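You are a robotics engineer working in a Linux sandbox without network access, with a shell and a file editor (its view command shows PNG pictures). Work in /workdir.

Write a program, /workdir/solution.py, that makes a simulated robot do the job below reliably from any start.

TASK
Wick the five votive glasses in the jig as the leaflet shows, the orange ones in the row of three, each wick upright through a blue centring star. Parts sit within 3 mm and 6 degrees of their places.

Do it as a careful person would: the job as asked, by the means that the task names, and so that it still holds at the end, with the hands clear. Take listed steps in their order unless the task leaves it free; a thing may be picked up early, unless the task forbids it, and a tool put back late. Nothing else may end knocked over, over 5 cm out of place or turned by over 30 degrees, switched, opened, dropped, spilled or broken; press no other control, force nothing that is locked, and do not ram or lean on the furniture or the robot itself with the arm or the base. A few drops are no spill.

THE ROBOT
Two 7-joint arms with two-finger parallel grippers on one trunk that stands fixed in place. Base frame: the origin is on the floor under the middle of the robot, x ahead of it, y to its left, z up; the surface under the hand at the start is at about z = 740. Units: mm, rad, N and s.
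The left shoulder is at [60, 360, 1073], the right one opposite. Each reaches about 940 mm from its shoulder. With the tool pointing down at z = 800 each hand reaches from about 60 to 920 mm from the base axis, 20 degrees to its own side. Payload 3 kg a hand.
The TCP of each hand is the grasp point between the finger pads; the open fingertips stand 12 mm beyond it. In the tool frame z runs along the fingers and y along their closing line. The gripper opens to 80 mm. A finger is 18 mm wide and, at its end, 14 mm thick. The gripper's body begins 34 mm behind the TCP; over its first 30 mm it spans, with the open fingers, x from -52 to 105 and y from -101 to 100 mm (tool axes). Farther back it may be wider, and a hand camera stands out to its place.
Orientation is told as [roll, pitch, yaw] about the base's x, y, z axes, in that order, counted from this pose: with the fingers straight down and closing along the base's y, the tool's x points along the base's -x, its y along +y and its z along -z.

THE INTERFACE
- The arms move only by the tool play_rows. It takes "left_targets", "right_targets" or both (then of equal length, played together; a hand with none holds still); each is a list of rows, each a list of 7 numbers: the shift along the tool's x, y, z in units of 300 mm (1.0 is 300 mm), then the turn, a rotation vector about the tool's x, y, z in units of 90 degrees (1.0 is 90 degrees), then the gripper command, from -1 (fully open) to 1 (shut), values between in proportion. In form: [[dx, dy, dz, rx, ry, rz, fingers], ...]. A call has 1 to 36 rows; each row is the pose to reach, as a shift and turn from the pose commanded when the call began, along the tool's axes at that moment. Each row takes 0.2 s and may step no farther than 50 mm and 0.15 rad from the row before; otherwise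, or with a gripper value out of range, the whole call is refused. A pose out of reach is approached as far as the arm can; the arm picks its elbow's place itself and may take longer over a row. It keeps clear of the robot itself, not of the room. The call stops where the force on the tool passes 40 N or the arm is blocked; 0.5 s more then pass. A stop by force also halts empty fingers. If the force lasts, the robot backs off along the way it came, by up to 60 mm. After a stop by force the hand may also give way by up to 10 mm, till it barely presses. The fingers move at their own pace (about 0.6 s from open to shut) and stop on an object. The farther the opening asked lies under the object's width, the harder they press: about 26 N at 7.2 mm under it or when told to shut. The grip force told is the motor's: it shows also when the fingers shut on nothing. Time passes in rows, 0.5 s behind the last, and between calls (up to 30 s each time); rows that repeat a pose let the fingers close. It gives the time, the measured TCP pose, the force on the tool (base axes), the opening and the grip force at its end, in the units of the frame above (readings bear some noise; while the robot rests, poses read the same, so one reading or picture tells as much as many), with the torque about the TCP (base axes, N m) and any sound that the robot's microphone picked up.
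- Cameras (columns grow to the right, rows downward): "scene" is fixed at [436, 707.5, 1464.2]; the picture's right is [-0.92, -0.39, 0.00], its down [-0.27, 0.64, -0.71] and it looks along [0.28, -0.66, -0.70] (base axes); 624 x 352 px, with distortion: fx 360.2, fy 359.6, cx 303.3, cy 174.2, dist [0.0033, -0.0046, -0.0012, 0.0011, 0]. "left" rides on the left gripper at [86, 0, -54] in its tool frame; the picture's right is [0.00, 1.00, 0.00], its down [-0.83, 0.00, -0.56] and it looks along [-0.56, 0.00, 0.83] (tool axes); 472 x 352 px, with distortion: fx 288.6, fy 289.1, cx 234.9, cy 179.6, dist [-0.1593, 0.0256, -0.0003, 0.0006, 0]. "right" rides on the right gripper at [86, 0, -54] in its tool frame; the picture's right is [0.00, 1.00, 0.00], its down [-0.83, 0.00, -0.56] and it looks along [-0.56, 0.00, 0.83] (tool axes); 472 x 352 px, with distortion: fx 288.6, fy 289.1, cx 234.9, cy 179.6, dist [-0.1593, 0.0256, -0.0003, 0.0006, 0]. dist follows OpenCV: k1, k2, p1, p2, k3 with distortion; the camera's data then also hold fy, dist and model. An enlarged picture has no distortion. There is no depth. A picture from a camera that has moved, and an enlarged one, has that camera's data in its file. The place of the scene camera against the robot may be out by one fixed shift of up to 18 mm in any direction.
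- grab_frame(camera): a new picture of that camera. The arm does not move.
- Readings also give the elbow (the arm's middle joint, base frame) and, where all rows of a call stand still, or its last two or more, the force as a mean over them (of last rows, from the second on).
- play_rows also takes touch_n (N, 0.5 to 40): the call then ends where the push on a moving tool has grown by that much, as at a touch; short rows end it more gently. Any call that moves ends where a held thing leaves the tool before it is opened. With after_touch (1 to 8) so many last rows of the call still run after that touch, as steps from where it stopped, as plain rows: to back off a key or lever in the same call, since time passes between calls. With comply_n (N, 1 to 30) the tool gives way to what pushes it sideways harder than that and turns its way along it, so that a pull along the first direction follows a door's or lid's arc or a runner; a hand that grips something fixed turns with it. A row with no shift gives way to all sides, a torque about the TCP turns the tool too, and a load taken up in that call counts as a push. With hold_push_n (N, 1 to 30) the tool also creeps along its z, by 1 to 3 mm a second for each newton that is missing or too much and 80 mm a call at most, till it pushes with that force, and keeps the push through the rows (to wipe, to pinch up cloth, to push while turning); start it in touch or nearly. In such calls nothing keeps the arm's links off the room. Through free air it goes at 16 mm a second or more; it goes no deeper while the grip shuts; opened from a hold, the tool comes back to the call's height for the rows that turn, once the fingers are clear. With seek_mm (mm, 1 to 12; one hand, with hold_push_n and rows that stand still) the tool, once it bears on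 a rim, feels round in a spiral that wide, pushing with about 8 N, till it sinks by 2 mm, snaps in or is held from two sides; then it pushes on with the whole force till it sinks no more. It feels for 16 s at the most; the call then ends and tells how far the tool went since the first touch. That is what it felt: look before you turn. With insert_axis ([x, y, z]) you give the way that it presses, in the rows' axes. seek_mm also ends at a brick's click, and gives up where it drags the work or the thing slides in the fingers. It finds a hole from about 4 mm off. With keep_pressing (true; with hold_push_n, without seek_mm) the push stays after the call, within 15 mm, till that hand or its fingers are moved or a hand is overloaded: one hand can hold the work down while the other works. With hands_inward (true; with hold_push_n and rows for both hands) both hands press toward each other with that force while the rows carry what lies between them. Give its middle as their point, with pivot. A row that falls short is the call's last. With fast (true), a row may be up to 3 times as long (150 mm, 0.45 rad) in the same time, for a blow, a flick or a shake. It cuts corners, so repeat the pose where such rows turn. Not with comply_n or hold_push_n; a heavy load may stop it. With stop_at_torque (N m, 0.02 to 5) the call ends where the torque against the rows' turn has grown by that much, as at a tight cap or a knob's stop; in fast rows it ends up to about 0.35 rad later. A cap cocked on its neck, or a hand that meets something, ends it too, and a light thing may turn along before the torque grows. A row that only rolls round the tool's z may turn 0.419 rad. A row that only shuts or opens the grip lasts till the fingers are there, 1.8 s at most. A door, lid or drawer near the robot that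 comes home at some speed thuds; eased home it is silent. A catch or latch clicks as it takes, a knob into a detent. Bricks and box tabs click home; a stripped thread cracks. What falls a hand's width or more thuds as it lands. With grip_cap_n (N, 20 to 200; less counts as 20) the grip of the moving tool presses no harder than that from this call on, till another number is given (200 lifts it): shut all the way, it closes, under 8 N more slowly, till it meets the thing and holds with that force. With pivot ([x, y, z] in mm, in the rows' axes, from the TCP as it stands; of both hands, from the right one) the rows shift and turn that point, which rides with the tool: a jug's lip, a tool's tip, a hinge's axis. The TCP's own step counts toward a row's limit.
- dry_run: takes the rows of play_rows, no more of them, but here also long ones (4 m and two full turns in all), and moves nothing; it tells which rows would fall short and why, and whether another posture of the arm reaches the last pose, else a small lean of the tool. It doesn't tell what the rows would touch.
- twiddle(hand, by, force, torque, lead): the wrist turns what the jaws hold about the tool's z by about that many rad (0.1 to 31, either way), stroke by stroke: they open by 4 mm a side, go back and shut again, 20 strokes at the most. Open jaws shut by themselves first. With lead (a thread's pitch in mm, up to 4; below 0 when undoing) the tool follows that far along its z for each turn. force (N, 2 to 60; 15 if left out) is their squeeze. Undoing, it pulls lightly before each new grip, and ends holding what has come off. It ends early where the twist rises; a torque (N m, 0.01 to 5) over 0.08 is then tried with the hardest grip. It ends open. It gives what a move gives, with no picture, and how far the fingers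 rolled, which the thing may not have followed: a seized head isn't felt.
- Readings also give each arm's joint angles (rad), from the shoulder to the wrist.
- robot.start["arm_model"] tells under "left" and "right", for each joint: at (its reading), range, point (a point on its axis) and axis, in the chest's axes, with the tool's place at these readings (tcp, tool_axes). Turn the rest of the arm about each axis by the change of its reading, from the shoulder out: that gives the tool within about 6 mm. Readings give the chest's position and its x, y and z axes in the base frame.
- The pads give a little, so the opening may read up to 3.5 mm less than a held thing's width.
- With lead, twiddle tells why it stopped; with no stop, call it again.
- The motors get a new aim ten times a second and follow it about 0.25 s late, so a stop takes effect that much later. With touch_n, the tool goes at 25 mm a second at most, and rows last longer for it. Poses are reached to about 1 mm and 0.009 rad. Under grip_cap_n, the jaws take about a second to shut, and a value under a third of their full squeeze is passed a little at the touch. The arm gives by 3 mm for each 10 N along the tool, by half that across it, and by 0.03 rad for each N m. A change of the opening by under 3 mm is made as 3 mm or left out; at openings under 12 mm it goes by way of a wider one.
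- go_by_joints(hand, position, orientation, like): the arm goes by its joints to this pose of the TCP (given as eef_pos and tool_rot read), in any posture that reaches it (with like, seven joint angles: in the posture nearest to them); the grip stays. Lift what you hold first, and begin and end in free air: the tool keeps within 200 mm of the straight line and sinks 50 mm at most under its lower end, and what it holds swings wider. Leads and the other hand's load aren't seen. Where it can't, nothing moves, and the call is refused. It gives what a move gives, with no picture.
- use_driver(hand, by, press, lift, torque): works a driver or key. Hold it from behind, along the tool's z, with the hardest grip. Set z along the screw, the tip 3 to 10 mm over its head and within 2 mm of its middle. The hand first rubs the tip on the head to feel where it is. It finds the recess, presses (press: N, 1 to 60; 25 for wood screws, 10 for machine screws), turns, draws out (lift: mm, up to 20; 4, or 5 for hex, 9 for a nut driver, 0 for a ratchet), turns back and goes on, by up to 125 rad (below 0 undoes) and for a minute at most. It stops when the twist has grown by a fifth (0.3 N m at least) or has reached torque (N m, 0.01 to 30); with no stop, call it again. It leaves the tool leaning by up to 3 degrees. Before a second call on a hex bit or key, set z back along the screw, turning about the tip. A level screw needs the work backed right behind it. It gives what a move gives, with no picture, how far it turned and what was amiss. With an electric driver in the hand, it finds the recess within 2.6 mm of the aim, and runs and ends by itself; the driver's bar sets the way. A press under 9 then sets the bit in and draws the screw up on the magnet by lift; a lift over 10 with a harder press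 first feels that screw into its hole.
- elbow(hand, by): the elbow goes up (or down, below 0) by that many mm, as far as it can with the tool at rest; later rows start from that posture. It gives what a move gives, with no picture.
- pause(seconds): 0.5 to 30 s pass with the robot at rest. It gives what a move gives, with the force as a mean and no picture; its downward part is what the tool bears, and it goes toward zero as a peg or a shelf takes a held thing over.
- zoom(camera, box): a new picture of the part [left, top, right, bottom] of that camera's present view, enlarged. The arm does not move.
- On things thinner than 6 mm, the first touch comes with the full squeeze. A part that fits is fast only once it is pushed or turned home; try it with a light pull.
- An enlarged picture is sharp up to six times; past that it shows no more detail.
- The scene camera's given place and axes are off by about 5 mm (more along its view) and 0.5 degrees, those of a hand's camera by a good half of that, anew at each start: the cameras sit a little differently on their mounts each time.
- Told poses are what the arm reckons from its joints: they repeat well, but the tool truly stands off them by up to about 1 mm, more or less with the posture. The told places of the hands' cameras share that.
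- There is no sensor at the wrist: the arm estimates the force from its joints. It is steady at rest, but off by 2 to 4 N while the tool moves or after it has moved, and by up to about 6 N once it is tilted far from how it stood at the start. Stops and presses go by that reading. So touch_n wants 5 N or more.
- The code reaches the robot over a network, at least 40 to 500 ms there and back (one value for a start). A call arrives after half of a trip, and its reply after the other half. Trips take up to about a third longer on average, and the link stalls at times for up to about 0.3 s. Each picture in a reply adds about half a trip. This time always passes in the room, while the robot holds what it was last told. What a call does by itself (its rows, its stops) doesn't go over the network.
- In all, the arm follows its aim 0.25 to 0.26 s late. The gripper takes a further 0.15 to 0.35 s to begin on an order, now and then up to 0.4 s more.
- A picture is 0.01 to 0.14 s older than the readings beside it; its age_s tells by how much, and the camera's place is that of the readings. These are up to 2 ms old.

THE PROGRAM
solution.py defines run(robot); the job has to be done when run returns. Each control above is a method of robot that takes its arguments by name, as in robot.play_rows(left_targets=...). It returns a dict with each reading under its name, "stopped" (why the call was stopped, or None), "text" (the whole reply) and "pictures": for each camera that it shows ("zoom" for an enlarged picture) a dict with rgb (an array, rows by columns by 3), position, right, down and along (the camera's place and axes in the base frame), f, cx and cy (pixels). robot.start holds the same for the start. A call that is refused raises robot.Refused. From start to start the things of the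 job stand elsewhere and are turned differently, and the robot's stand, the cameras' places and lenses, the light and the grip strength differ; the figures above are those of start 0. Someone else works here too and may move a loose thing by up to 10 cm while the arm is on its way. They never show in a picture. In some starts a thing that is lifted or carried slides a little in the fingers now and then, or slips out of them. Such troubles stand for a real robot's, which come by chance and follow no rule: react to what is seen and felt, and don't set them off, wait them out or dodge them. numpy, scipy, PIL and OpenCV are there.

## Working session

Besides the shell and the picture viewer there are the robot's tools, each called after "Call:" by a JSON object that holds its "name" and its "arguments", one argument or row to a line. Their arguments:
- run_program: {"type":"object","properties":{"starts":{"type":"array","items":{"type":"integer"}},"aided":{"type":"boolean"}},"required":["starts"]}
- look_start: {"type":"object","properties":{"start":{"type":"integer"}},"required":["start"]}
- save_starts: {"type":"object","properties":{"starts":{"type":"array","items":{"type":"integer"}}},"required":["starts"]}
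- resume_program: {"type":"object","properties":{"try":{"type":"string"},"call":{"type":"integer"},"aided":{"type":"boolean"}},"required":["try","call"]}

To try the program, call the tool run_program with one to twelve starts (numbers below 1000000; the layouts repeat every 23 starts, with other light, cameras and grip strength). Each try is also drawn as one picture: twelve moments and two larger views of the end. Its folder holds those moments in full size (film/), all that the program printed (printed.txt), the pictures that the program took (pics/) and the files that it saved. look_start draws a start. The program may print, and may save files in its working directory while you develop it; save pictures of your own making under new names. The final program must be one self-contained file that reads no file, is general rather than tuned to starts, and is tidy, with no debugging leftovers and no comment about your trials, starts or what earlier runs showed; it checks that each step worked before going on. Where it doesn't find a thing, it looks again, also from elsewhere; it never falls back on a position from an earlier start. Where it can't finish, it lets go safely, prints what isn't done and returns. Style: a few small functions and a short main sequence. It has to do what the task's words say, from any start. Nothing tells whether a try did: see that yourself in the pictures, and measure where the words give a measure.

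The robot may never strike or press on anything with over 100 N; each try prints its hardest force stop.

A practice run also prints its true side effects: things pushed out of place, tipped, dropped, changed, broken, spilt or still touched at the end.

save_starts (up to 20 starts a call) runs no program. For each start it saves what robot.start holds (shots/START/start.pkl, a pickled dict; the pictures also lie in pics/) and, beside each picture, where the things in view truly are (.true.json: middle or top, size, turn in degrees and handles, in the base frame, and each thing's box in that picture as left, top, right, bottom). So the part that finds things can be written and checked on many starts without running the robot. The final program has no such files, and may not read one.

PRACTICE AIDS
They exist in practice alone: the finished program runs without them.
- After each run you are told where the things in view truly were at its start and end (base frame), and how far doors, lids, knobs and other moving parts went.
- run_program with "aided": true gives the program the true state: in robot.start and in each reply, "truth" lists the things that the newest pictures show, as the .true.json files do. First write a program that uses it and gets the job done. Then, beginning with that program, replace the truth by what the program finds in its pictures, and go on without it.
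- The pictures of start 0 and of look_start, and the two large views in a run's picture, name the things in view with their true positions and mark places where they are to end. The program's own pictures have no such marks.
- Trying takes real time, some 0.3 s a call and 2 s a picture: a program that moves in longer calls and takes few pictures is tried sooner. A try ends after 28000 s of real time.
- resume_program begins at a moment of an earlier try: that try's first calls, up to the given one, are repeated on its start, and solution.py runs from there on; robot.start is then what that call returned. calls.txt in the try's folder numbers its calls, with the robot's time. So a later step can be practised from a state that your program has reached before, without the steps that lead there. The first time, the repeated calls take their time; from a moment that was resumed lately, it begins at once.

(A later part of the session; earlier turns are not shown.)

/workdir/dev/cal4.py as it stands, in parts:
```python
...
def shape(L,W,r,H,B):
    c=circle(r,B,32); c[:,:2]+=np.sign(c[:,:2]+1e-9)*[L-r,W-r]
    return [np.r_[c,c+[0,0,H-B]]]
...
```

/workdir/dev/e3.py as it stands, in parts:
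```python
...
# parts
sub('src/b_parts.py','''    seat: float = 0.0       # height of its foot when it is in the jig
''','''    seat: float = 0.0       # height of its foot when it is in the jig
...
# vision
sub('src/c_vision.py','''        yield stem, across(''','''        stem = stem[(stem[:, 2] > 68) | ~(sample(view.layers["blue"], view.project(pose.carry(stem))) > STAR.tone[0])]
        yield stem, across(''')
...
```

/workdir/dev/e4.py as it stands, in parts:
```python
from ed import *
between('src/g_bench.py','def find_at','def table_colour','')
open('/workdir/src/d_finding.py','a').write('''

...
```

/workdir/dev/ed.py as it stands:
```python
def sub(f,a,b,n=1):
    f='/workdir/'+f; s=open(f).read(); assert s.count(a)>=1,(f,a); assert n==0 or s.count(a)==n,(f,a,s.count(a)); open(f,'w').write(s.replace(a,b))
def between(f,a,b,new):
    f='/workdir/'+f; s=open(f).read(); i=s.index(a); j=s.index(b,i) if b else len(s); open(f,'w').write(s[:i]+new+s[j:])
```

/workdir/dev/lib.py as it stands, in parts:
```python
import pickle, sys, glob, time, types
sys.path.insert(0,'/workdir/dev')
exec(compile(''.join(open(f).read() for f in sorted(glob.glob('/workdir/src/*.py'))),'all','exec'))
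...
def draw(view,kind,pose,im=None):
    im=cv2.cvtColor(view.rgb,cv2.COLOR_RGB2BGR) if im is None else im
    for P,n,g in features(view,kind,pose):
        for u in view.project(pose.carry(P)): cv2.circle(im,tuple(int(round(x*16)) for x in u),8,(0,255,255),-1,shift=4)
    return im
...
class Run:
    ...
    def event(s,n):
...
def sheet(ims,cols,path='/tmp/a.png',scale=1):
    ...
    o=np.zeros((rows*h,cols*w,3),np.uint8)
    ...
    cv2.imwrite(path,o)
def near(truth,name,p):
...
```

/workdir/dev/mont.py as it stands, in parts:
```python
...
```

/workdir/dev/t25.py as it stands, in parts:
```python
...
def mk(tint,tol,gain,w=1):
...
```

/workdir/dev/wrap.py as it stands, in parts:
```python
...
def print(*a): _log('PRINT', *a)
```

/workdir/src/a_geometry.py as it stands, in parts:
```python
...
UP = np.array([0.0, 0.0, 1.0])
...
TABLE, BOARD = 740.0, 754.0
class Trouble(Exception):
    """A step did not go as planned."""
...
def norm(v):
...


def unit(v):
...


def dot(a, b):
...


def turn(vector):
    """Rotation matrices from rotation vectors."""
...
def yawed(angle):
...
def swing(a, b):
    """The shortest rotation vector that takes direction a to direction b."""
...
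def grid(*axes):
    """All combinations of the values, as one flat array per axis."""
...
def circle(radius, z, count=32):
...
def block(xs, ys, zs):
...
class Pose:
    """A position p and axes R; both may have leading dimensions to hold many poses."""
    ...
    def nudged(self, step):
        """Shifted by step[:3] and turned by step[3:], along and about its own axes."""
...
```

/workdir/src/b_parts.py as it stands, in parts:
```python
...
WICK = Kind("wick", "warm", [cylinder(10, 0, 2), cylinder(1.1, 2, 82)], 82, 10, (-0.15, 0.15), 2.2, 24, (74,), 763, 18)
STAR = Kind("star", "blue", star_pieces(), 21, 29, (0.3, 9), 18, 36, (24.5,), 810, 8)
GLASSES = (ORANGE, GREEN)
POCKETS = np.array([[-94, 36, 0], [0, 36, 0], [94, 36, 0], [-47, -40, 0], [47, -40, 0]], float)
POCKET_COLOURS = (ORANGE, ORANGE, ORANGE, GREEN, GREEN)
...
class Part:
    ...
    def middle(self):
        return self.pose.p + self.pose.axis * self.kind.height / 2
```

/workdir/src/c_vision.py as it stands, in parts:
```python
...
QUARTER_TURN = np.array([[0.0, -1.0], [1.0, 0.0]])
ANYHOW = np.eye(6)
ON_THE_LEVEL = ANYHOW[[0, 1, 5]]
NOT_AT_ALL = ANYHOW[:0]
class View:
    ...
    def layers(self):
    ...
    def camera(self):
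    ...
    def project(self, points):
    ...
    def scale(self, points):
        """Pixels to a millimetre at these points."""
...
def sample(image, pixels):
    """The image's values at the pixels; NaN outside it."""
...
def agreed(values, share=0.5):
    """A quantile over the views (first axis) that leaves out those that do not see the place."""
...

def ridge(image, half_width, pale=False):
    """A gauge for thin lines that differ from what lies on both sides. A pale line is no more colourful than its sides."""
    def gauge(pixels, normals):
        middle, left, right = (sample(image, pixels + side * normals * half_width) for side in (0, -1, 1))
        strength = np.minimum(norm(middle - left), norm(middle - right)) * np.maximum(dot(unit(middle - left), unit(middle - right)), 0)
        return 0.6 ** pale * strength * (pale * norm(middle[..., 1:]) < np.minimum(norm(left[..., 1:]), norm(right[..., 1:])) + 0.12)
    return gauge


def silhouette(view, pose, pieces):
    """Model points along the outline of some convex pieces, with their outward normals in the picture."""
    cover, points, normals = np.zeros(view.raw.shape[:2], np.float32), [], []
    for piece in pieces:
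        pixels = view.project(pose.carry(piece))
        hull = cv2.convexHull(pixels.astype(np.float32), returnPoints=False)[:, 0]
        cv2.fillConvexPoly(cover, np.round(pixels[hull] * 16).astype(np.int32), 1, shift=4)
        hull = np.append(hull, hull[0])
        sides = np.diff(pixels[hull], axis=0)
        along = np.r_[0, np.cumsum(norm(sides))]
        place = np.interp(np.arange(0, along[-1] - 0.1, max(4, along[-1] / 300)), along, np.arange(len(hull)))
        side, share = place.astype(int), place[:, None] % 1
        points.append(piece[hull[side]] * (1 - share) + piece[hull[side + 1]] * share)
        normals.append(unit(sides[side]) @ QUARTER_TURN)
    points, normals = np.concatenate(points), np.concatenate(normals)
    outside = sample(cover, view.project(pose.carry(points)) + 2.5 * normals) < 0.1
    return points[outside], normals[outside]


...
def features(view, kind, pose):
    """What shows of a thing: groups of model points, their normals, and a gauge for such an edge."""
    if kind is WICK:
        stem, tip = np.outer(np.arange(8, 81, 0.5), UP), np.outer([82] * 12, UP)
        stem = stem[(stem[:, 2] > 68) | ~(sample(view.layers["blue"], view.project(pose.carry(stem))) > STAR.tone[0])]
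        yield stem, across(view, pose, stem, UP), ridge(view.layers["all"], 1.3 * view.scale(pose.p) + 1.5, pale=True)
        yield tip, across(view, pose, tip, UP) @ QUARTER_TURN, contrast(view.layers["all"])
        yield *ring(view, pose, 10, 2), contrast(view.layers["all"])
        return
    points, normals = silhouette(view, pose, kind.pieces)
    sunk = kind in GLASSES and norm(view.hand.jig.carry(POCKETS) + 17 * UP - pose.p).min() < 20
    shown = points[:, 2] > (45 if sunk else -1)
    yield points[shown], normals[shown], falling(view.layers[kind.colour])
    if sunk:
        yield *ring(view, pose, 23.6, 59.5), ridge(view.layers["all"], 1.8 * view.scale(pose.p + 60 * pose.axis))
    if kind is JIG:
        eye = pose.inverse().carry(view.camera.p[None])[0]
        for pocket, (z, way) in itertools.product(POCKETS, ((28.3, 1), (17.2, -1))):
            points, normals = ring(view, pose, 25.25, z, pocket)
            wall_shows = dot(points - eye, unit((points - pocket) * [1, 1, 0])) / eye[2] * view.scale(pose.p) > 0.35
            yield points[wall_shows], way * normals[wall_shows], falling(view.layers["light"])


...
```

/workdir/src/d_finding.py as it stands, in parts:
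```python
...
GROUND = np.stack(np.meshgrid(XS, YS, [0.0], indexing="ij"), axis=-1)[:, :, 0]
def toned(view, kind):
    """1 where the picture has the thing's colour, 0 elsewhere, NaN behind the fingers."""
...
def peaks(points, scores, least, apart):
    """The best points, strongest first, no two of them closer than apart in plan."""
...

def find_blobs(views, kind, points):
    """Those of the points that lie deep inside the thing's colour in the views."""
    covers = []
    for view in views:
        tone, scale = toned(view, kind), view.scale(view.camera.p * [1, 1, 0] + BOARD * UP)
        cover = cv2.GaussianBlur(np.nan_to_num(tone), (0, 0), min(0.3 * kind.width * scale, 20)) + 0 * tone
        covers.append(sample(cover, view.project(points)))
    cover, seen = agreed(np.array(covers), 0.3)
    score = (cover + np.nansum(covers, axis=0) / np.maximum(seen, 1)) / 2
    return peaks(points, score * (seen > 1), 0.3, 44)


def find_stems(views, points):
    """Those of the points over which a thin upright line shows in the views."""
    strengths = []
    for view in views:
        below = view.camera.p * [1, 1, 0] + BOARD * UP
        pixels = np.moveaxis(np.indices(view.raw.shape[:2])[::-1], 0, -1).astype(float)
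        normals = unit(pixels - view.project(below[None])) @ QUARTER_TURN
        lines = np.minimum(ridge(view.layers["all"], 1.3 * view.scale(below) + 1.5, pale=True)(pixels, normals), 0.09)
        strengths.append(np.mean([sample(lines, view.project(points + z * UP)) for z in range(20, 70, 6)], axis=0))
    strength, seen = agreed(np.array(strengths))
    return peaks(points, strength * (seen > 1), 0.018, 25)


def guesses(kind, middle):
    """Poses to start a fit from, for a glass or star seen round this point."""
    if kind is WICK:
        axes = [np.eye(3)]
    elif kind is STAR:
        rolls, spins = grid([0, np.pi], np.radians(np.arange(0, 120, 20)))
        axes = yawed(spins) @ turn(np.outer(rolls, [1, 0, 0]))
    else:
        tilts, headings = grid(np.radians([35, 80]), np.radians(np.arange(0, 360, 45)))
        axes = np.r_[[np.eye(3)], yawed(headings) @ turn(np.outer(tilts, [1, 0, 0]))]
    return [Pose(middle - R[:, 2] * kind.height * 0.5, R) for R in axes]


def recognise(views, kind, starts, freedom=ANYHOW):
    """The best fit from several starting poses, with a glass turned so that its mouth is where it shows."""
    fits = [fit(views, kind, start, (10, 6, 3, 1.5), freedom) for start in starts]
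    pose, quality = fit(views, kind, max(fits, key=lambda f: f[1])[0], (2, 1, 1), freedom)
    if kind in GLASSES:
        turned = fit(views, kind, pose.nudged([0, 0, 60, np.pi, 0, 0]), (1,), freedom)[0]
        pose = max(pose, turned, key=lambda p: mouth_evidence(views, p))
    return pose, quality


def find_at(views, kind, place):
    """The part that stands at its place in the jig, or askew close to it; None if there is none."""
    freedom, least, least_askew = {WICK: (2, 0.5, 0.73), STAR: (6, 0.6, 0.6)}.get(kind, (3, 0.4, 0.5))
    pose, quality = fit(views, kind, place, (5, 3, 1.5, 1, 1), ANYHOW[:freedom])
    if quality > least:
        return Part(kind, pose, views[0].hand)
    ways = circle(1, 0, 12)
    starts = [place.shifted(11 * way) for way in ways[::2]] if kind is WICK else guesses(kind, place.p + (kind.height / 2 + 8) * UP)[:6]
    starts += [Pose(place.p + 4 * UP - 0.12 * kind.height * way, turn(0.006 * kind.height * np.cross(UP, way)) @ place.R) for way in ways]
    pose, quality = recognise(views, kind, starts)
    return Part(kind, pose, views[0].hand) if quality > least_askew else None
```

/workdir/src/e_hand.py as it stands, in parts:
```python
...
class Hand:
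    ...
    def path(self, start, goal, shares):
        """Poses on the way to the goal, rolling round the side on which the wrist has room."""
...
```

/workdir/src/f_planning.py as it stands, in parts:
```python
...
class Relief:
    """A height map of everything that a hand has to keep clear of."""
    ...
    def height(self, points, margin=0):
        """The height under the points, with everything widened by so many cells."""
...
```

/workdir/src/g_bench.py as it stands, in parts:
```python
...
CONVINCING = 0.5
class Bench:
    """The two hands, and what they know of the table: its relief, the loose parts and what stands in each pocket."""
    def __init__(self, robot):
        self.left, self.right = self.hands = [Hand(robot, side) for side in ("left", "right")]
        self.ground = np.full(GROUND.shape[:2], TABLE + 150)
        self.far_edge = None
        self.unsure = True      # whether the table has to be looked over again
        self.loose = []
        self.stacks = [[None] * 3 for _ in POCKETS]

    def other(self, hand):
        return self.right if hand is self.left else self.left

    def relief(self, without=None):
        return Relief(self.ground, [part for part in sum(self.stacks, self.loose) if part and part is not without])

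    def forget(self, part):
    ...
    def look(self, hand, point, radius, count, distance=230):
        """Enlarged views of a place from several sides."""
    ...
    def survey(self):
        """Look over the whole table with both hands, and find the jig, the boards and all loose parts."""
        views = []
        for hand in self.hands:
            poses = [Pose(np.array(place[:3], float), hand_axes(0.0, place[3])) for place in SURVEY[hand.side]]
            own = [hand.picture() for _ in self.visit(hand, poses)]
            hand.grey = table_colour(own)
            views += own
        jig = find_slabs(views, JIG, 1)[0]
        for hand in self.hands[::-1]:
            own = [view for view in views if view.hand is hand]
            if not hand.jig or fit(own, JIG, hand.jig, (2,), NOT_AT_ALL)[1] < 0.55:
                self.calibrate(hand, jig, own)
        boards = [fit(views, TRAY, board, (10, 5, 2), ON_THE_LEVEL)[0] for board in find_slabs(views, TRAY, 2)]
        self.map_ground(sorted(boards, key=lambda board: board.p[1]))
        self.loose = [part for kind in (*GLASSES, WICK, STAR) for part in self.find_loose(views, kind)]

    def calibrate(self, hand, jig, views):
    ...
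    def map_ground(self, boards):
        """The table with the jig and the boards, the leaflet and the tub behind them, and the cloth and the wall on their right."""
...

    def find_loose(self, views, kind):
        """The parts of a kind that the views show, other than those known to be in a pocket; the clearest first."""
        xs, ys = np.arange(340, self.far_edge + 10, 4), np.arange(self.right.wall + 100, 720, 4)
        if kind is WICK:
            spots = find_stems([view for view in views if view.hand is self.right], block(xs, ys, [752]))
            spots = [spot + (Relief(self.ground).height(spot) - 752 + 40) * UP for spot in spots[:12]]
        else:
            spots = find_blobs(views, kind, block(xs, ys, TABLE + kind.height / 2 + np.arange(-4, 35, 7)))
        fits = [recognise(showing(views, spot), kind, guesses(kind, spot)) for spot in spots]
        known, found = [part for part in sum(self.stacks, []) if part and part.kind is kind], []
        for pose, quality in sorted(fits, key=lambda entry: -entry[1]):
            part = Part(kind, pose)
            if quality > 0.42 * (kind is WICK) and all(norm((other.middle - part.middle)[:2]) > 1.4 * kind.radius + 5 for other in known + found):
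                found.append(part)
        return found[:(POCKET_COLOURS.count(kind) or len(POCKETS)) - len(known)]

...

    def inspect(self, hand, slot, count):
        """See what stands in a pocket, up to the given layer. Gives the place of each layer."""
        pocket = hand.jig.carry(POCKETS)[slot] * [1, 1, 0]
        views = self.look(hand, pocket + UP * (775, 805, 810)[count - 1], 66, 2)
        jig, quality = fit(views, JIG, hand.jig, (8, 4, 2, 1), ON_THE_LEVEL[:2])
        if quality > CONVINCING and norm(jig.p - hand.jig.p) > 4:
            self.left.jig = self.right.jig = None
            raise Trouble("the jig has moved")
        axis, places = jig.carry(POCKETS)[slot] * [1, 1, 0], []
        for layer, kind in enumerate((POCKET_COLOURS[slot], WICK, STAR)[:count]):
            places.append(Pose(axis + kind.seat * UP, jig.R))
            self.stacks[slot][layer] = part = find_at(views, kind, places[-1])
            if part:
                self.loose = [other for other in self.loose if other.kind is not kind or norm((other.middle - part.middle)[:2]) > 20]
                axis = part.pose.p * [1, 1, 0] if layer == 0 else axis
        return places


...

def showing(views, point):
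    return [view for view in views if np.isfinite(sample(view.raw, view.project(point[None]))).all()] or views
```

```bash
cd /workdir/dev; cat > /tmp/e.py <<'E'
import sys; sys.path.insert(0,'/workdir/dev')
from ed import *
between('src/c_vision.py','def ridge(','def silhouette(','''def ridge(image, half_width, tint=None):
    """A gauge for thin lines that differ from what lies on both sides; if a tint is given, toward that tint."""
    def gauge(pixels, normals):
        middle, left, right = (sample(image, pixels + side * normals * half_width) for side in (0, -1, 1))
        strength = np.minimum(norm(middle - left), norm(middle - right)) * np.maximum(dot(unit(middle - left), unit(middle - right)), 0)
        if tint is None:
            return strength
        return strength * (norm(middle[..., 1:] - tint) < np.minimum(norm(left[..., 1:] - tint), norm(right[..., 1:] - tint)) + 0.04)
    return gauge


def stem_gauge(view, point):
    return ridge(view.layers["all"], 1.3 * view.scale(point) + 1.5, WAX)


''')
sub('src/c_vision.py','ridge(view.layers["all"], 1.3 * view.scale(pose.p) + 1.5, pale=True)','stem_gauge(view, pose.p)')
sub('src/c_vision.py','ANYHOW = np.eye(6)\n','WAX = np.float32([0.1, -0.15])\nANYHOW = np.eye(6)\n')
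between('src/d_finding.py','def find_stems(','def guesses(','''def find_stems(views, points, axes):
    """Poses of wicks that have their middle at one of the points and run along one of the axes, the clearest first."""
    scores = []
    for axis in axes:
        strengths = []
        for view in views:
            pixels, local = np.moveaxis(np.indices(view.raw.shape[:2])[::-1], 0, -1), axis @ view.camera.R
            normals = unit(view.f * local[:2] - (pixels - view.centre) * local[2]) @ QUARTER_TURN
            lines = stem_gauge(view, view.camera.p * [1, 1, 0] + BOARD * UP)(pixels, normals)
            lines = cv2.blur(np.minimum(lines, 0.15), (3, 3))
            strengths.append(np.mean([sample(lines, view.project(points + step * axis)) for step in range(-28, 36, 7)], axis=0))
        strength, seen = agreed(np.array(strengths))
        scores.append(np.nan_to_num(strength) * (seen > 1))
    spots = peaks(np.c_[points, np.asarray(axes)[np.argmax(scores, axis=0)]], np.max(scores, axis=0), 0.015, 25)
    return [Pose(spot[:3] - 41 * spot[3:], turn(swing(UP, spot[3:]))) for spot in spots]


''')
E
python3 /tmp/e.py; cat > t26.py <<'E'
from lib import *
import lib, collections
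def surveys(r):
    V=r.D['views']; out=[]
    for i in range(len(V)-9):
        if norm(V[i]['p']-[620,50,1120])<5 and V[i]['side']=='left' and norm(V[i+9]['p']-[620,-30,1100])<5: out.append(i)
    return out
def boards(r,i):
    e=[e for e in r.ev if e['kind']=='board' and e['views'][0]==i]; return sorted([Pose(x['p'],x['R']) for x in e],key=lambda b:b.p[1])
def bench_at(r,i):
    b=Bench.__new__(Bench); b.left,b.right=b.hands=r.H['left'],r.H['right']; b.loose=[]; b.stacks=[[None]*3 for _ in POCKETS]; b.map_ground(boards(r,i)); return b
def truths(V,name):
    T=[]
    for v in V:
        for t in v.truth or []:
            if name in t['name'] and all(norm(np.array(t['centre'])-u['centre'])>3 for u in T): T.append(t)
    return T
if __name__=='__main__':
  for run in sys.argv[1:]:
    r=Run(run)
    for i in surveys(r)[-1:]:
        V=[r.view(j) for j in range(i,i+10)]; b=bench_at(r,i); T=truths(V,'votive wick')
        pts=block(np.arange(340, b.far_edge + 10, 3), np.arange(b.right.wall + 100, 720, 3),[0]); pts[:,2]=Relief(b.ground).height(pts)
        for name,P,axes in (('up',pts+41*UP,[UP]),('ly',pts+6*UP,circle(1,0,24)[:12])):
            t0=time.time(); c=find_stems(V,P,axes); t1=time.time(); out=[]
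            for p in c[:10]:
                pose,q=recognise(showing(V,p.p),WICK,[p,p.nudged([0,0,82,np.pi,0,0])] if name=='ly' else [p]); mid=pose.p+41*pose.axis
                t=near(T,'wick',mid); d=norm(t['centre']-mid)
                out.append(f"{'T' if d<8 else 'o' if d<25 else 'f'}{q:.2f}"+(f"/{pose.tilt-t['tilt']:.0f}" if d<25 else ''))
            print(run[4:],i,name,len(c),f'{t1-t0:.0f}s',' '.join(out),'| truth',[(t['centre'][2],t['tilt']) for t in T] if name=='up' else '')
E
time python3 t26.py 018_start0 018_start12 017_start0 017_start2
```

```text
start0 58 up 0 1s  | truth [(781.0, 0), (811.0, 0), (781.0, 0), (764.0, 89), (781.0, 0)]
start0 58 ly 14 6s f0.38 f0.63 f0.57 f0.42 f0.51 f0.22 f0.33 f0.48 f0.52 f0.18 | truth 
start12 58 up 0 0s  | truth [(811.0, 0), (746.0, 96), (760.0, 96), (811.0, 0), (811.0, 0)]
start12 58 ly 13 6s f0.35 f0.53 f0.31 f0.36 f0.37 f0.48 f0.38 f0.27 f0.31 f0.35 | truth 
start0 211 up 0 1s  | truth [(781.0, 0), (803.0, 0), (803.0, 0), (803.0, 0), (803.0, 0)]
start0 211 ly 21 6s f0.52 f0.56 f0.59 f0.59 f0.40 f0.46 f0.39 f0.23 f0.40 f0.15 | truth 
start2 0 up 0 0s  | truth [(792.0, 0), (792.0, 0), (792.0, 0), (792.0, 0), (792.0, 0)]
start2 0 ly 15 5s f0.38 f0.38 f0.29 f0.37 f0.43 f0.25 f0.26 f0.16 f0.28 f0.22 | truth 
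real	0m33.007s
user	0m32.281s
sys	0m1.802s
```

```bash
cd /workdir/dev; sed -i 's/lines = cv2.blur(np.minimum(lines, 0.15), (3, 3))/lines = cv2.GaussianBlur(np.minimum(lines, 0.15), (0, 0), 0.8)/' ../src/d_finding.py; time python3 t26.py 018_start0 018_start12 017_start0 017_start2
```

```text
start0 58 up 93 1s T0.73/0 T0.63/1 T0.57/0 T0.59/1 f0.20 f0.20 f0.36 f0.26 f0.32 f0.32 | truth [(781.0, 0), (811.0, 0), (781.0, 0), (764.0, 89), (781.0, 0)]
start0 58 ly 256 7s T0.74/-1 f0.56 f0.49 f0.36 f0.52 f0.30 f0.46 f0.40 f0.24 f0.38 | truth 
start12 58 up 69 0s T0.62/0 T0.67/0 T0.56/1 f0.19 f0.28 f0.20 f0.26 f0.29 f0.27 f0.27 | truth [(811.0, 0), (746.0, 96), (760.0, 96), (811.0, 0), (811.0, 0)]
start12 58 ly 207 6s T0.67/0 f0.40 f0.34 T0.41/0 f0.26 f0.36 f0.49 f0.26 f0.49 f0.43 | truth 
start0 211 up 90 1s T0.39/1 T0.37/2 T0.39/1 T0.42/1 T0.64/1 f0.24 f0.38 f0.29 f0.18 f0.32 | truth [(781.0, 0), (803.0, 0), (803.0, 0), (803.0, 0), (803.0, 0)]
start0 211 ly 237 6s f0.24 f0.37 f0.22 f0.53 f0.37 f0.29 f0.30 f0.26 f0.46 f0.27 | truth 
start2 0 up 67 0s T0.60/0 T0.65/1 T0.60/1 T0.62/0 T0.60/0 f0.22 f0.20 f0.24 f0.23 f0.26 | truth [(792.0, 0), (792.0, 0), (792.0, 0), (792.0, 0), (792.0, 0)]
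start2 0 ly 213 6s f0.36 f0.61 f0.24 f0.27 f0.27 f0.61 f0.47 f0.22 f0.51 f0.38 | truth 
real	0m39.489s
user	0m39.612s
sys	0m0.940s
```

```bash
cd /workdir/dev; cat > t27.py <<'E'
from t26 import *
ims=[]
for run in ('018_start0','018_start12'):
    r=Run(run); b=bench_at(r,0); D=r.D['views']
    ids=[i for i in range(18,58) if D[i]['f']<400 and D[i]['width']>70]
    for g in range(0,len(ids)-2,3):
        V=[r.view(j) for j in ids[g:g+3]]; T=truths(V,'votive wick')
        c0=V[0].camera.p+V[0].camera.axis*260
        pts=block(np.arange(-130,131,2.5),np.arange(-130,131,2.5),[0])+c0*[1,1,0]; pts[:,2]=Relief(b.ground).height(pts)
        for name,P,axes in (('up',pts+41*UP,[UP]),('ly',pts+6*UP,circle(1,0,24)[:12])):
            t0=time.time(); c=find_stems(V,P,axes); t1=time.time(); out=[]
            for p in c[:6]:
                pose,q=recognise(showing(V,p.p),WICK,[p,p.nudged([0,0,82,np.pi,0,0])] if name=='ly' else [p]); mid=pose.p+41*pose.axis
                t=near(T,'wick',mid); d=norm(t['centre']-mid)
                out.append(f"{'T' if d<8 else 'o' if d<25 else 'f'}{q:.2f}"+(f"/{pose.tilt-t['tilt']:.0f}/{d:.1f}" if d<25 else ''))
                if name=='ly' and q>0.5: ims.append(draw(V[0],WICK,pose))
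            print(run[4:],ids[g],name,len(c),f'{t1-t0:.0f}s',' '.join(out),'| truth',[(t['centre'][2],t['tilt']) for t in T if norm((t['centre']-c0)[:2])<150] if name=='up' else '')
sheet(ims[:16],4,scale=0.8)
E
time python3 t27.py
```

```text
start0 23 up 3 0s T0.83/0/0.6 f0.28 f0.30 | truth [(781.0, 0)]
start0 23 ly 22 1s f0.58 f0.41 f0.39 f0.44 f0.51 f0.54 | truth 
start0 31 up 4 0s T0.91/0/1.1 T0.80/0/1.2 f0.20 f0.15 | truth [(781.0, 0), (781.0, 0)]
start0 31 ly 20 1s f0.49 f0.51 f0.24 f0.86 f0.26 f0.44 | truth 
start0 39 up 27 0s T0.84/0/1.6 f0.35 f0.24 f0.37 f0.41 f0.24 | truth [(811.0, 0)]
start0 39 ly 51 1s f0.72 f0.60 f0.66 f0.70 f0.34 f0.61 | truth 
start0 47 up 30 0s f0.34 f0.36 f0.39 f0.29 f0.23 f0.34 | truth [(764.0, 89)]
start0 47 ly 64 1s o0.71/0/10.9 o0.63/1/24.1 f0.53 f0.73 f0.50 f0.36 | truth 
start0 55 up 13 0s T0.75/0/1.9 f0.24 f0.39 f0.28 f0.18 f0.25 | truth [(781.0, 0)]
start0 55 ly 47 1s f0.64 f0.75 f0.41 f0.38 f0.55 f0.52 | truth 
start12 23 up 9 0s f0.37 f0.28 f0.21 f0.18 f0.17 f0.28 | truth [(746.0, 96)]
start12 23 ly 39 1s f0.49 T0.79/-0/1.5 f0.39 o0.66/-11/23.6 f0.58 f0.53 | truth 
start12 31 up 3 0s T0.66/0/1.1 f0.24 f0.14 | truth [(811.0, 0)]
start12 31 ly 24 1s f0.42 f0.37 f0.53 f0.65 f0.32 f0.55 | truth 
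start12 39 up 14 0s T0.75/1/0.3 T0.75/0/0.9 f0.44 f0.26 f0.44 f0.25 | truth [(811.0, 0), (811.0, 0)]
start12 39 ly 53 1s f0.51 f0.69 f0.69 f0.42 f0.44 f0.50 | truth 
start12 47 up 25 0s f0.39 f0.19 f0.22 f0.20 f0.26 f0.17 | truth [(760.0, 96)]
start12 47 ly 61 1s T0.90/-2/2.2 f0.48 f0.48 f0.63 f0.40 f0.58 | truth 
start12 55 up 23 0s T0.81/0/0.8 f0.43 f0.22 f0.13 f0.22 f0.34 | truth [(811.0, 0)]
start12 55 ly 67 1s f0.44 f0.66 f0.39 f0.69 f0.74 f0.42 | truth 
real	0m25.507s
user	0m24.448s
sys	0m2.027s
```

View /tmp/a.png

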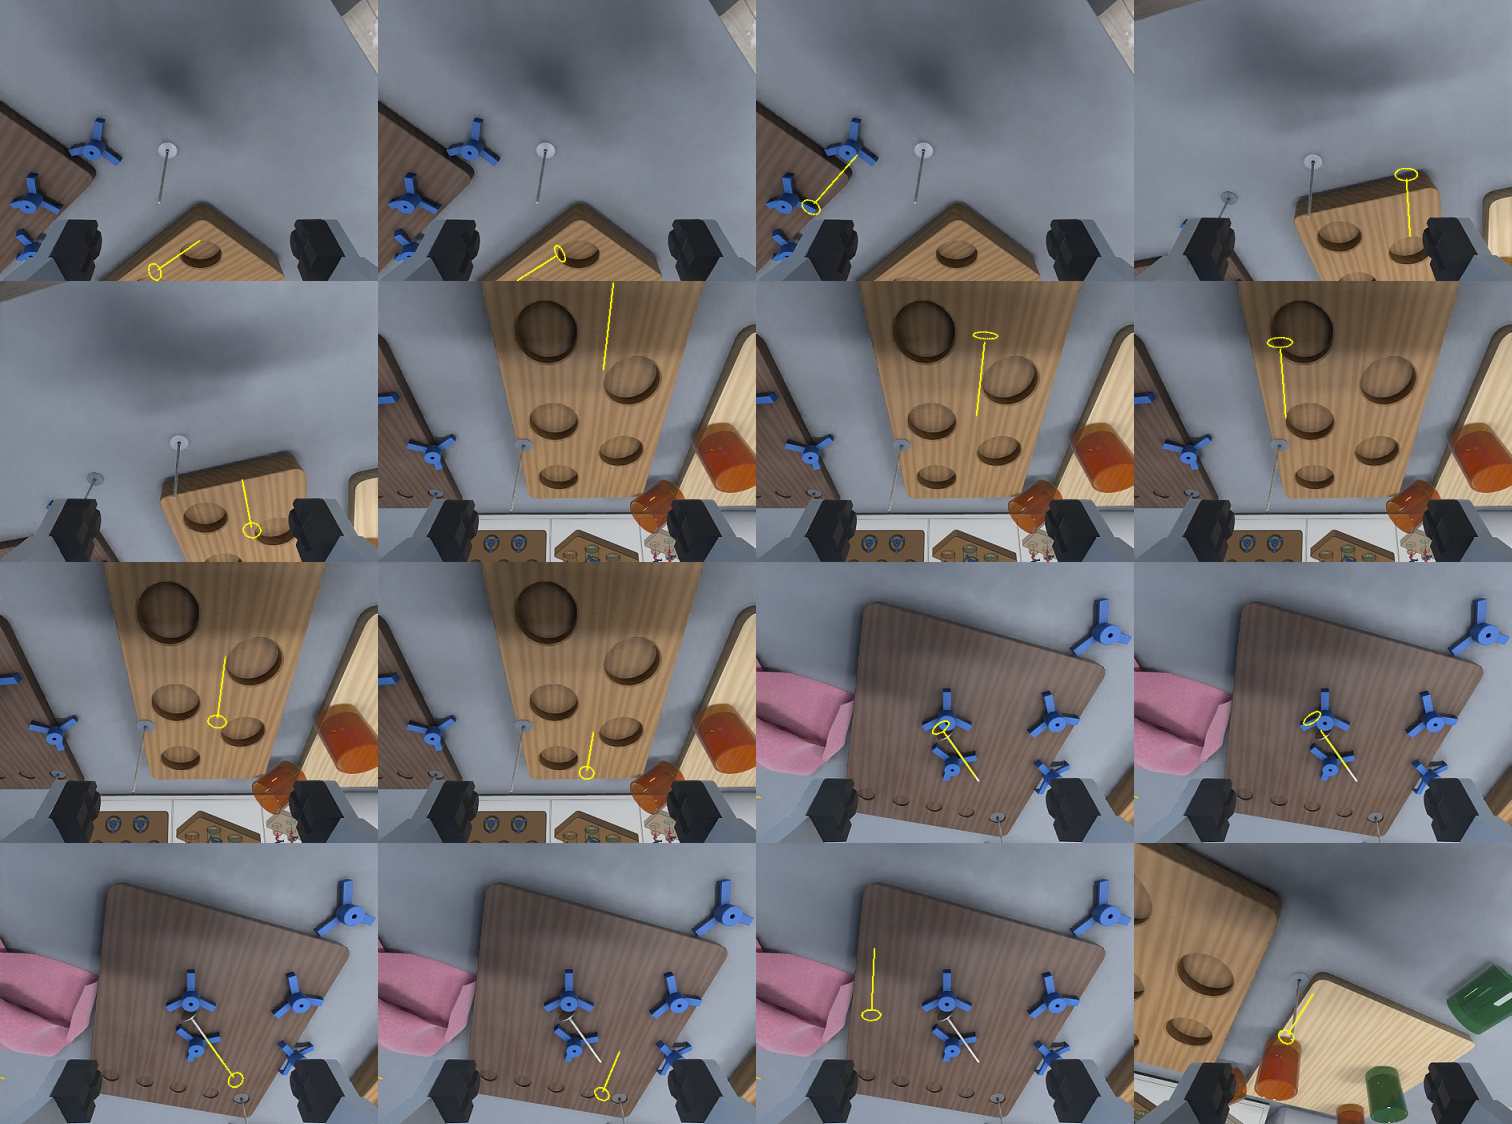

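```bash
cd /workdir/dev; cat > /tmp/e.py <<'E'
import sys; sys.path.insert(0,'/workdir/dev')
from ed import *
between('dev/t25.py','def mk(','res=','''def mk(share,tol,gain=1):
    def ridge(image, half_width, tint=None):
        def gauge(pixels, normals):
            middle, left, right = (sample(image, pixels + side * normals * half_width) for side in (0, -1, 1))
            a,b=(middle-left),(middle-right)
            strength = np.minimum(norm(a), norm(b)) * np.maximum(dot(unit(a), unit(b)), 0)
            if tint is None: return strength
            return gain * strength * (norm(middle[..., 1:]-tint) < share*np.minimum(norm(left[..., 1:]-tint), norm(right[..., 1:]-tint)) + tol)
        return gauge
    return ridge
VAR={f'{a} {b} {c}':mk(a,b,c) for a,b,c in ((1,.04,1),(.85,.04,1),(.7,.05,1),(.85,.04,.6),(.7,.05,.6))}
''')
sub('src/c_vision.py','< np.minimum(norm(left[..., 1:] - tint), norm(right[..., 1:] - tint)) + 0.04)','< 0.7 * np.minimum(norm(left[..., 1:] - tint), norm(right[..., 1:] - tint)) + 0.05)')
E
python3 /tmp/e.py; python3 t25.py | grep -v err; python3 t27.py | grep ly
```

```text
('jig none', '0.7 0.05 0.6') 32 [0.08 0.11 0.16 0.22 0.24]
('jig none', '0.7 0.05 1') 32 [0.08 0.11 0.17 0.22 0.24]
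('jig none', '0.85 0.04 0.6') 32 [0.1  0.11 0.18 0.23 0.25]
('jig none', '0.85 0.04 1') 32 [0.1  0.1  0.17 0.24 0.25]
('jig none', '1 0.04 1') 32 [0.16 0.21 0.33 0.4  0.42]
('jig there', '0.7 0.05 0.6') 68 [0.56 0.64 0.81 0.93 0.96]
('jig there', '0.7 0.05 1') 68 [0.59 0.63 0.81 0.93 0.96]
('jig there', '0.85 0.04 0.6') 68 [0.56 0.67 0.83 0.93 0.96]
('jig there', '0.85 0.04 1') 68 [0.59 0.66 0.83 0.93 0.96]
('jig there', '1 0.04 1') 68 [0.58 0.74 0.89 0.95 0.96]
('loc board', '0.7 0.05 0.6') 30 [0.73 0.74 0.81 0.95 0.97]
('loc board', '0.7 0.05 1') 30 [0.73 0.75 0.83 0.95 0.98]
('loc board', '0.85 0.04 0.6') 30 [0.74 0.75 0.84 0.95 0.97]
('loc board', '0.85 0.04 1') 30 [0.74 0.77 0.86 0.95 0.98]
('loc board', '1 0.04 1') 30 [0.73 0.79 0.89 0.96 0.98]
('loc table', '0.7 0.05 0.6') 5 [0.61 0.65 0.89 0.94 0.94]
('loc table', '0.7 0.05 1') 5 [0.61 0.65 0.89 0.94 0.94]
('loc table', '0.85 0.04 0.6') 5 [0.6  0.65 0.9  0.94 0.94]
('loc table', '0.85 0.04 1') 5 [0.61 0.66 0.9  0.94 0.94]
('loc table', '1 0.04 1') 5 [0.61 0.66 0.89 0.94 0.94]
start0 23 ly 2 1s f0.25 f0.31 | truth 
start0 31 ly 2 1s f0.21 f0.24 | truth 
start0 39 ly 2 1s f0.24 f0.29 | truth 
start0 47 ly 7 1s o0.71/0/10.9 o0.62/1/24.8 o0.69/1/13.0 f0.40 f0.23 f0.20 | truth 
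start0 55 ly 3 1s f0.20 f0.30 f0.22 | truth 
start12 23 ly 6 1s T0.81/-0/1.5 o0.66/-11/23.5 o0.59/0/22.6 f0.35 f0.37 f0.22 | truth 
start12 31 ly 2 1s f0.30 f0.40 | truth 
start12 39 ly 4 1s f0.26 f0.25 f0.24 f0.31 | truth 
start12 47 ly 5 1s T0.90/-2/2.2 f0.49 f0.41 f0.27 f0.13 | truth 
start12 55 ly 8 1s f0.24 f0.12 f0.17 f0.17 f0.23 f0.15 | truth 
```

```bash
cd /workdir/dev; cat > /tmp/e.py <<'E'
import sys; sys.path.insert(0,'/workdir/dev')
from ed import *
sub('src/c_vision.py','''        return strength * (norm(middle[..., 1:] - tint) < 0.7 * np.minimum(norm(left[..., 1:] - tint), norm(right[..., 1:] - tint)) + 0.05)''',
'''        middle, left, right = (norm(colour[..., 1:] - tint) for colour in (middle, left, right))
        return strength * (middle < 0.8 * np.minimum(left, right) + 0.04)''')
between('src/d_finding.py','def find_blobs(','def recognise(','''def guesses(kind, middle, axis=UP):
    """Poses to start a fit from, for a part seen round this point."""
    if kind is WICK:
        return [Pose(middle - length * way, turn(swing(UP, way))) for way in (axis, -axis) if way[2] > -0.5 for length in (41, 31, 51)]
    if kind is STAR:
        tilts, headings = grid([0, np.pi], np.radians(np.arange(0, 120, 20)))
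    else:
        tilts, headings = (angles[7:] for angles in grid(np.radians([0, 35, 80]), np.radians(np.arange(0, 360, 45))))
    return [Pose(middle - R[:, 2] * kind.height / 2, R) for R in yawed(headings) @ turn(np.outer(tilts, [1, 0, 0]))]


def find_blobs(views, kind, points):
    """Guesses for each of those points that lie deep inside the thing's colour in the views."""
    covers = []
    for view in views:
        tone = toned(view, kind)
        blur = min(0.3 * kind.width * view.scale(view.camera.p * [1, 1, 0] + BOARD * UP), 20)
        covers.append(sample(cv2.GaussianBlur(np.nan_to_num(tone), (0, 0), blur) + 0 * tone, view.project(points)))
    cover, seen = agreed(np.array(covers), 0.3)
    score = (cover + np.nansum(covers, axis=0) / np.maximum(seen, 1)) / 2
    return [guesses(kind, spot) for spot in peaks(points, score * (seen > 1), 0.3, 44)]


def find_stems(views, points, axes):
    """Guesses for each of those points through which a thin pale line runs along one of the axes in the views."""
    scores = []
    for axis in axes:
        strengths = []
        for view in views:
            pixels, local = np.moveaxis(np.indices(view.raw.shape[:2])[::-1], 0, -1), axis @ view.camera.R
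            normals = unit(view.f * local[:2] - (pixels - view.centre) * local[2]) @ QUARTER_TURN
            lines = stem_gauge(view, view.camera.p * [1, 1, 0] + BOARD * UP)(pixels, normals)
            lines = cv2.GaussianBlur(np.minimum(lines, 0.15), (0, 0), 0.8)
            strengths.append(np.mean([sample(lines, view.project(points + step * axis)) for step in range(-28, 36, 7)], axis=0))
        strength, seen = agreed(np.array(strengths))
        scores.append(np.nan_to_num(strength) * (seen > 1))
    spots = peaks(np.c_[points, np.asarray(axes)[np.argmax(scores, axis=0)]], np.max(scores, axis=0), 0.015, 25)
    return [guesses(WICK, spot[:3], spot[3:]) for spot in spots[:8]]


''')
sub('src/d_finding.py','''def find_at(''','''def find_parts(views, kind, ground):
    """All that looks like a part of this kind over these points of the ground, as (part, quality), the clearest first."""
    if kind is WICK:
        groups = find_stems(views, ground + 41 * UP, [UP]) + find_stems(views, ground + 6 * UP, circle(1, 0, 24)[:12])[:3]
    else:
        heights = kind.height / 2 + np.arange(-11, 50 if kind is STAR else 12, 7)
        groups = find_blobs(views, kind, np.concatenate([ground + height * UP for height in heights]))
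    fits = [recognise(showing(views, starts[0].p), kind, starts) for starts in groups]
    return [(Part(kind, pose), quality) for pose, quality in sorted(fits, key=lambda entry: -entry[1])]


def showing(views, point):
    return [view for view in views if np.isfinite(sample(view.raw, view.project(point[None]))).all()] or views


def find_at(''')
between('src/g_bench.py','\n\ndef showing(',None,'')
sub('src/g_bench.py','''        self.loose = [part for kind in (*GLASSES, WICK, STAR) for part in self.find_loose(views, kind)]
''','''        self.loose = []
        for kind in (*GLASSES, WICK, STAR):
            self.search(kind, views)
''')
between('src/g_bench.py','    def find_loose(','    def inspect(','''    def collect(self, views, kind, centre, radius):
        """Add the parts of a kind that the views show round a centre to the loose ones. Gives the doubtful places."""
        ground = GROUND[(norm(GROUND - centre * [1, 1, 0]) < radius) & (GROUND[..., 0] < self.far_edge + 10)]
        doubtful = []
        for part, quality in find_parts(views, kind, ground + np.outer(Relief(self.ground).height(ground), UP)):
            if not any(part.overlaps(other) for other in self.parts()):
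                (self.loose if quality > (0.52 if kind is WICK else 0.4) else doubtful).append(part)
        return [part.middle for part in doubtful]

    def search(self, kind, views):
        """Find the parts of a kind in the views. While any is missing, look closer: at doubtful places, then everywhere."""
        patches = block(np.arange(self.far_edge - 70, 380, -160), np.arange(-320, 560, 160), [BOARD])
        patches = sorted(patches, key=lambda patch: norm(patch - self.left.jig.p))
        for place in self.collect(views, kind, self.left.jig.p, 650)[:3] + patches:
            if sum(part.kind is kind for part in self.parts()) < (POCKET_COLOURS.count(kind) or len(POCKETS)):
                self.collect(self.look(self.left if place[1] > 0 else self.right, place, 120, 3, 260), kind, place, 125)

    def locate(self, hand, part):
        """Measure a loose part's pose from close by."""
        kind, around = part.kind, np.arange(-24, 25, 3)
        views = self.look(hand, part.middle, 45 if kind is STAR else 62, 3)
        points = part.middle + block(around, around, [-8, 0, 8])
        groups = find_stems(views, points, [part.pose.axis]) if kind is WICK else find_blobs(views, kind, points)
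        pose, quality = recognise(views, kind, sum(groups[:1], [part.pose]))
        if quality < CONVINCING:
            raise Trouble(f"the {kind.name} is not where it was seen")
        part.pose, part.seen_by = pose, hand

''')
sub('src/g_bench.py','''    def relief(self, without=None):
        return Relief(self.ground, [part for part in sum(self.stacks, self.loose) if part and part is not without])
''','''    def parts(self):
        return [part for part in sum(self.stacks, self.loose) if part]

    def relief(self, without=None):
        return Relief(self.ground, [part for part in self.parts() if part is not without])
''')
sub('src/g_bench.py','''[other for other in self.loose if other.kind is not kind or norm((other.middle - part.middle)[:2]) > 20]''','''[other for other in self.loose if not part.overlaps(other)]''')
sub('src/b_parts.py','''        return self.pose.p + self.pose.axis * self.kind.height / 2
''','''        return self.pose.p + self.pose.axis * self.kind.height / 2

    def overlaps(self, other):
        """Whether the two are sightings of one and the same part."""
        span = 45 if self.kind is WICK and min(self.pose.tilt, other.pose.tilt) > 45 else 1.2 * self.kind.radius + 5
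        return self.kind is other.kind and norm((self.middle - other.middle)[:2]) < span
''')
sub('src/d_finding.py','(2, 0.5, 0.73), STAR: (6, 0.6, 0.6)}.get(kind, (3, 0.4, 0.5))','(2, 0.42, 0.6), STAR: (6, 0.6, 0.6)}.get(kind, (3, 0.3, 0.5))')
E
python3 /tmp/e.py; cat > t28.py <<'E'
from t26 import *
for run in sys.argv[1:]:
    r=Run(run)
    for i in surveys(r):
      if i==0 or i==surveys(r)[-1]:
        V=[r.view(j) for j in range(i,i+10)]; b=bench_at(r,i)
        g=GROUND[(norm(GROUND - b.left.jig.p * [1, 1, 0]) < 650) & (GROUND[..., 0] < b.far_edge + 10)]; g=g+np.outer(Relief(b.ground).height(g), UP)
        line=''
        for kind in (*GLASSES,WICK,STAR):
            T=truths(V,{'wick':'votive wick'}.get(kind.name,kind.name.split()[-1])); t0=time.time(); out=[]
            for part,q in find_parts(V,kind,g):
                t=near(T,'',part.middle); d=norm(t['centre']-part.middle); jig=abs(t['centre'][2]-{'wick':803,'star':820}.get(kind.name,786))<1.5
                if d<25 or q>0.3: out.append(f"{'j' if jig and d<25 else 'T' if d<8 else 'o' if d<25 else 'f'}{q*100:.0f}")
            line+=f" | {kind.name[0]} {time.time()-t0:.0f}s "+' '.join(out)
        print(run[2:],i,line,flush=True)
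E
time python3 t28.py 018_start0 018_start12 017_start0 017_start2 017_start7 017_start11 | cut -c1-250
```

```text
8_start0 0  | o 4s T61 T59 T58 T52 o33 o22 | g 2s T55 T52 | w 10s T74 T73 T71 T67 T66 T59 f30 o27 | s 3s T56 T53 T53 T51 T49
8_start0 58  | o 5s T58 T58 T54 T52 T50 o23 o21 | g 2s T55 T52 | w 10s T73 T72 o67 T58 T58 T58 f47 | s 3s T56 T55 T52 T49 T48
8_start12 0  | o 3s T60 T51 T49 T43 | g 2s T66 T55 o23 | w 9s T79 T74 T71 T69 T68 | s 3s T64 T49 T49 T47 T47
8_start12 58  | o 4s T60 T58 T56 T53 T49 | g 3s T61 T60 o28 | w 9s T67 T67 T64 T63 T54 f41 f33 | s 3s T54 T50 T50 T49 T45
7_start0 0  | o 4s T57 T57 T54 T53 T49 o26 | g 2s T60 T51 | w 9s T74 T73 T71 T68 T66 o45 o25 o23 | s 3s T53 T52 T49 T49 T47
7_start0 211  | o 3s j23 j21 j19 | g 2s j19 j18 | w 10s T64 j39 j39 j36 j33 | s 3s T59 T48 T47 T46 T46
7_start2 0  | o 2s T59 T58 T55 | g 2s T59 T53 | w 11s T69 T62 T62 T61 T59 f58 f35 o19 | s 3s T57 T55 T54 T52 T50
7_start7 0  | o 3s T49 T47 T46 T44 | g 3s T71 T63 T57 o29 | w 12s T73 T72 T66 T65 T62 o54 f42 o22 | s 3s T56 T46 T45 T45 T44
7_start7 87  | o 5s j26 j26 j21 | g 2s T56 T51 o32 | w 11s T77 T72 T70 T62 T61 o53 f37 | s 3s T56 T50 T47 T47 T45
7_start11 0  | o 4s T57 T51 T48 o30 o23 | g 2s T53 T37 | w 10s T77 T70 T68 T65 o64 T58 f50 f48 o32 | s 3s T62 T54 T50 T47 T46
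7_start11 193  | o 4s j24 j15 j10 | g 2s j20 j15 | w 10s j56 j55 f51 f46 j26 j23 | s 3s j66 j63 j62 T51 T48
real	3m26.950s
user	3m35.987s
sys	0m1.320s
```

```bash
cd /workdir/dev; sed -i 's/quality > (0.52 if kind is WICK else 0.4)/quality > (0.6 if kind is WICK else 0.4)/' ../src/g_bench.py; cat > t22.py <<'E'
from lib import *
import lib,collections
f0=lib.fit; r0=lib.recognise; res=collections.defaultdict(list)
for run in sys.argv[1:]:
  r=Run(run)
  for n,e in enumerate(r.ev):
    if e['fn']=='fit' and len(e['views'])==2 and e['kind']!='jig':
      V,k,p0,p,q=r.event(n); out=[]
      def spy(*a): o=f0(*a); out.append(o); return o
      def spy2(*a): o=r0(*a); out.append(o); return o
      lib.fit=spy; lib.recognise=spy2; part=find_at(V,k,p0)
      t=near(V[-1].truth,{'wick':'votive wick'}.get(k.name,k.name.split()[-1]),p0.p+UP*k.height/2)
      there=bool(t and norm(np.array(t['centre'])-p0.p-UP*k.height/2)<25)
      res[k.name,there,'nominal'].append(out[0][1])
      if len(out)>1: res[k.name,there,'askew'].append(out[-1][1])
      if bool(part)!=there or (there and len(out)>1): print(run,n,k.name,'THERE' if there else 'none ',f'{out[0][1]:.2f} {out[-1][1]:.2f}',(out[-1][0].p-p0.p).round(1),f'{out[-1][0].tilt:.1f}',t['tilt'] if there else '', 'WRONG' if bool(part)!=bool(there) else '')
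for k,v in sorted(res.items()): print(k,len(v),np.percentile(v,[0,5,50,95,100]))
E
(python3 t22.py 017_start0 017_start2 017_start7 016_start3 016_start1 > /tmp/o1 &  python3 t22.py 017_start11 017_start5 017_start12 016_start7 017_start8 > /tmp/o2; wait); cat /tmp/o1 /tmp/o2
```

```text
017_start0 197 wick none  0.18 0.68 [13.  -6.4  3.5] 37.5  WRONG
('green glass', False, 'askew') 7 [0.07 0.1  0.17 0.2  0.2 ]
('green glass', False, 'nominal') 7 [0.1  0.1  0.14 0.17 0.17]
('green glass', True, 'nominal') 29 [0.62 0.65 0.87 0.97 0.98]
('orange glass', False, 'askew') 14 [0.08 0.16 0.23 0.29 0.35]
('orange glass', False, 'nominal') 14 [0.08 0.09 0.14 0.19 0.21]
('orange glass', True, 'nominal') 41 [0.48 0.5  0.66 0.74 0.75]
('star', False, 'askew') 10 [0.26 0.27 0.37 0.43 0.44]
('star', False, 'nominal') 10 [0.2  0.22 0.3  0.37 0.39]
('star', True, 'nominal') 10 [0.9  0.9  0.93 0.97 0.98]
('wick', False, 'askew') 21 [0.28 0.3  0.44 0.6  0.68]
('wick', False, 'nominal') 21 [0.06 0.09 0.17 0.22 0.25]
('wick', True, 'nominal') 34 [0.59 0.62 0.82 0.93 0.96]
('green glass', False, 'askew') 8 [0.05 0.09 0.18 0.26 0.28]
('green glass', False, 'nominal') 8 [0.09 0.09 0.1  0.18 0.18]
('green glass', True, 'nominal') 43 [0.64 0.74 0.9  0.99 0.99]
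('orange glass', False, 'askew') 13 [0.06 0.07 0.17 0.27 0.3 ]
('orange glass', False, 'nominal') 13 [0.09 0.1  0.15 0.19 0.22]
('orange glass', True, 'nominal') 64 [0.37 0.44 0.65 0.71 0.74]
('star', False, 'askew') 24 [0.28 0.29 0.31 0.37 0.37]
('star', False, 'nominal') 24 [0.21 0.21 0.26 0.31 0.31]
('star', True, 'nominal') 22 [0.84 0.86 0.94 0.97 0.97]
('wick', False, 'askew') 21 [0.26 0.27 0.44 0.58 0.58]
('wick', False, 'nominal') 21 [0.12 0.13 0.16 0.18 0.22]
('wick', True, 'nominal') 66 [0.48 0.67 0.82 0.93 0.96]
```

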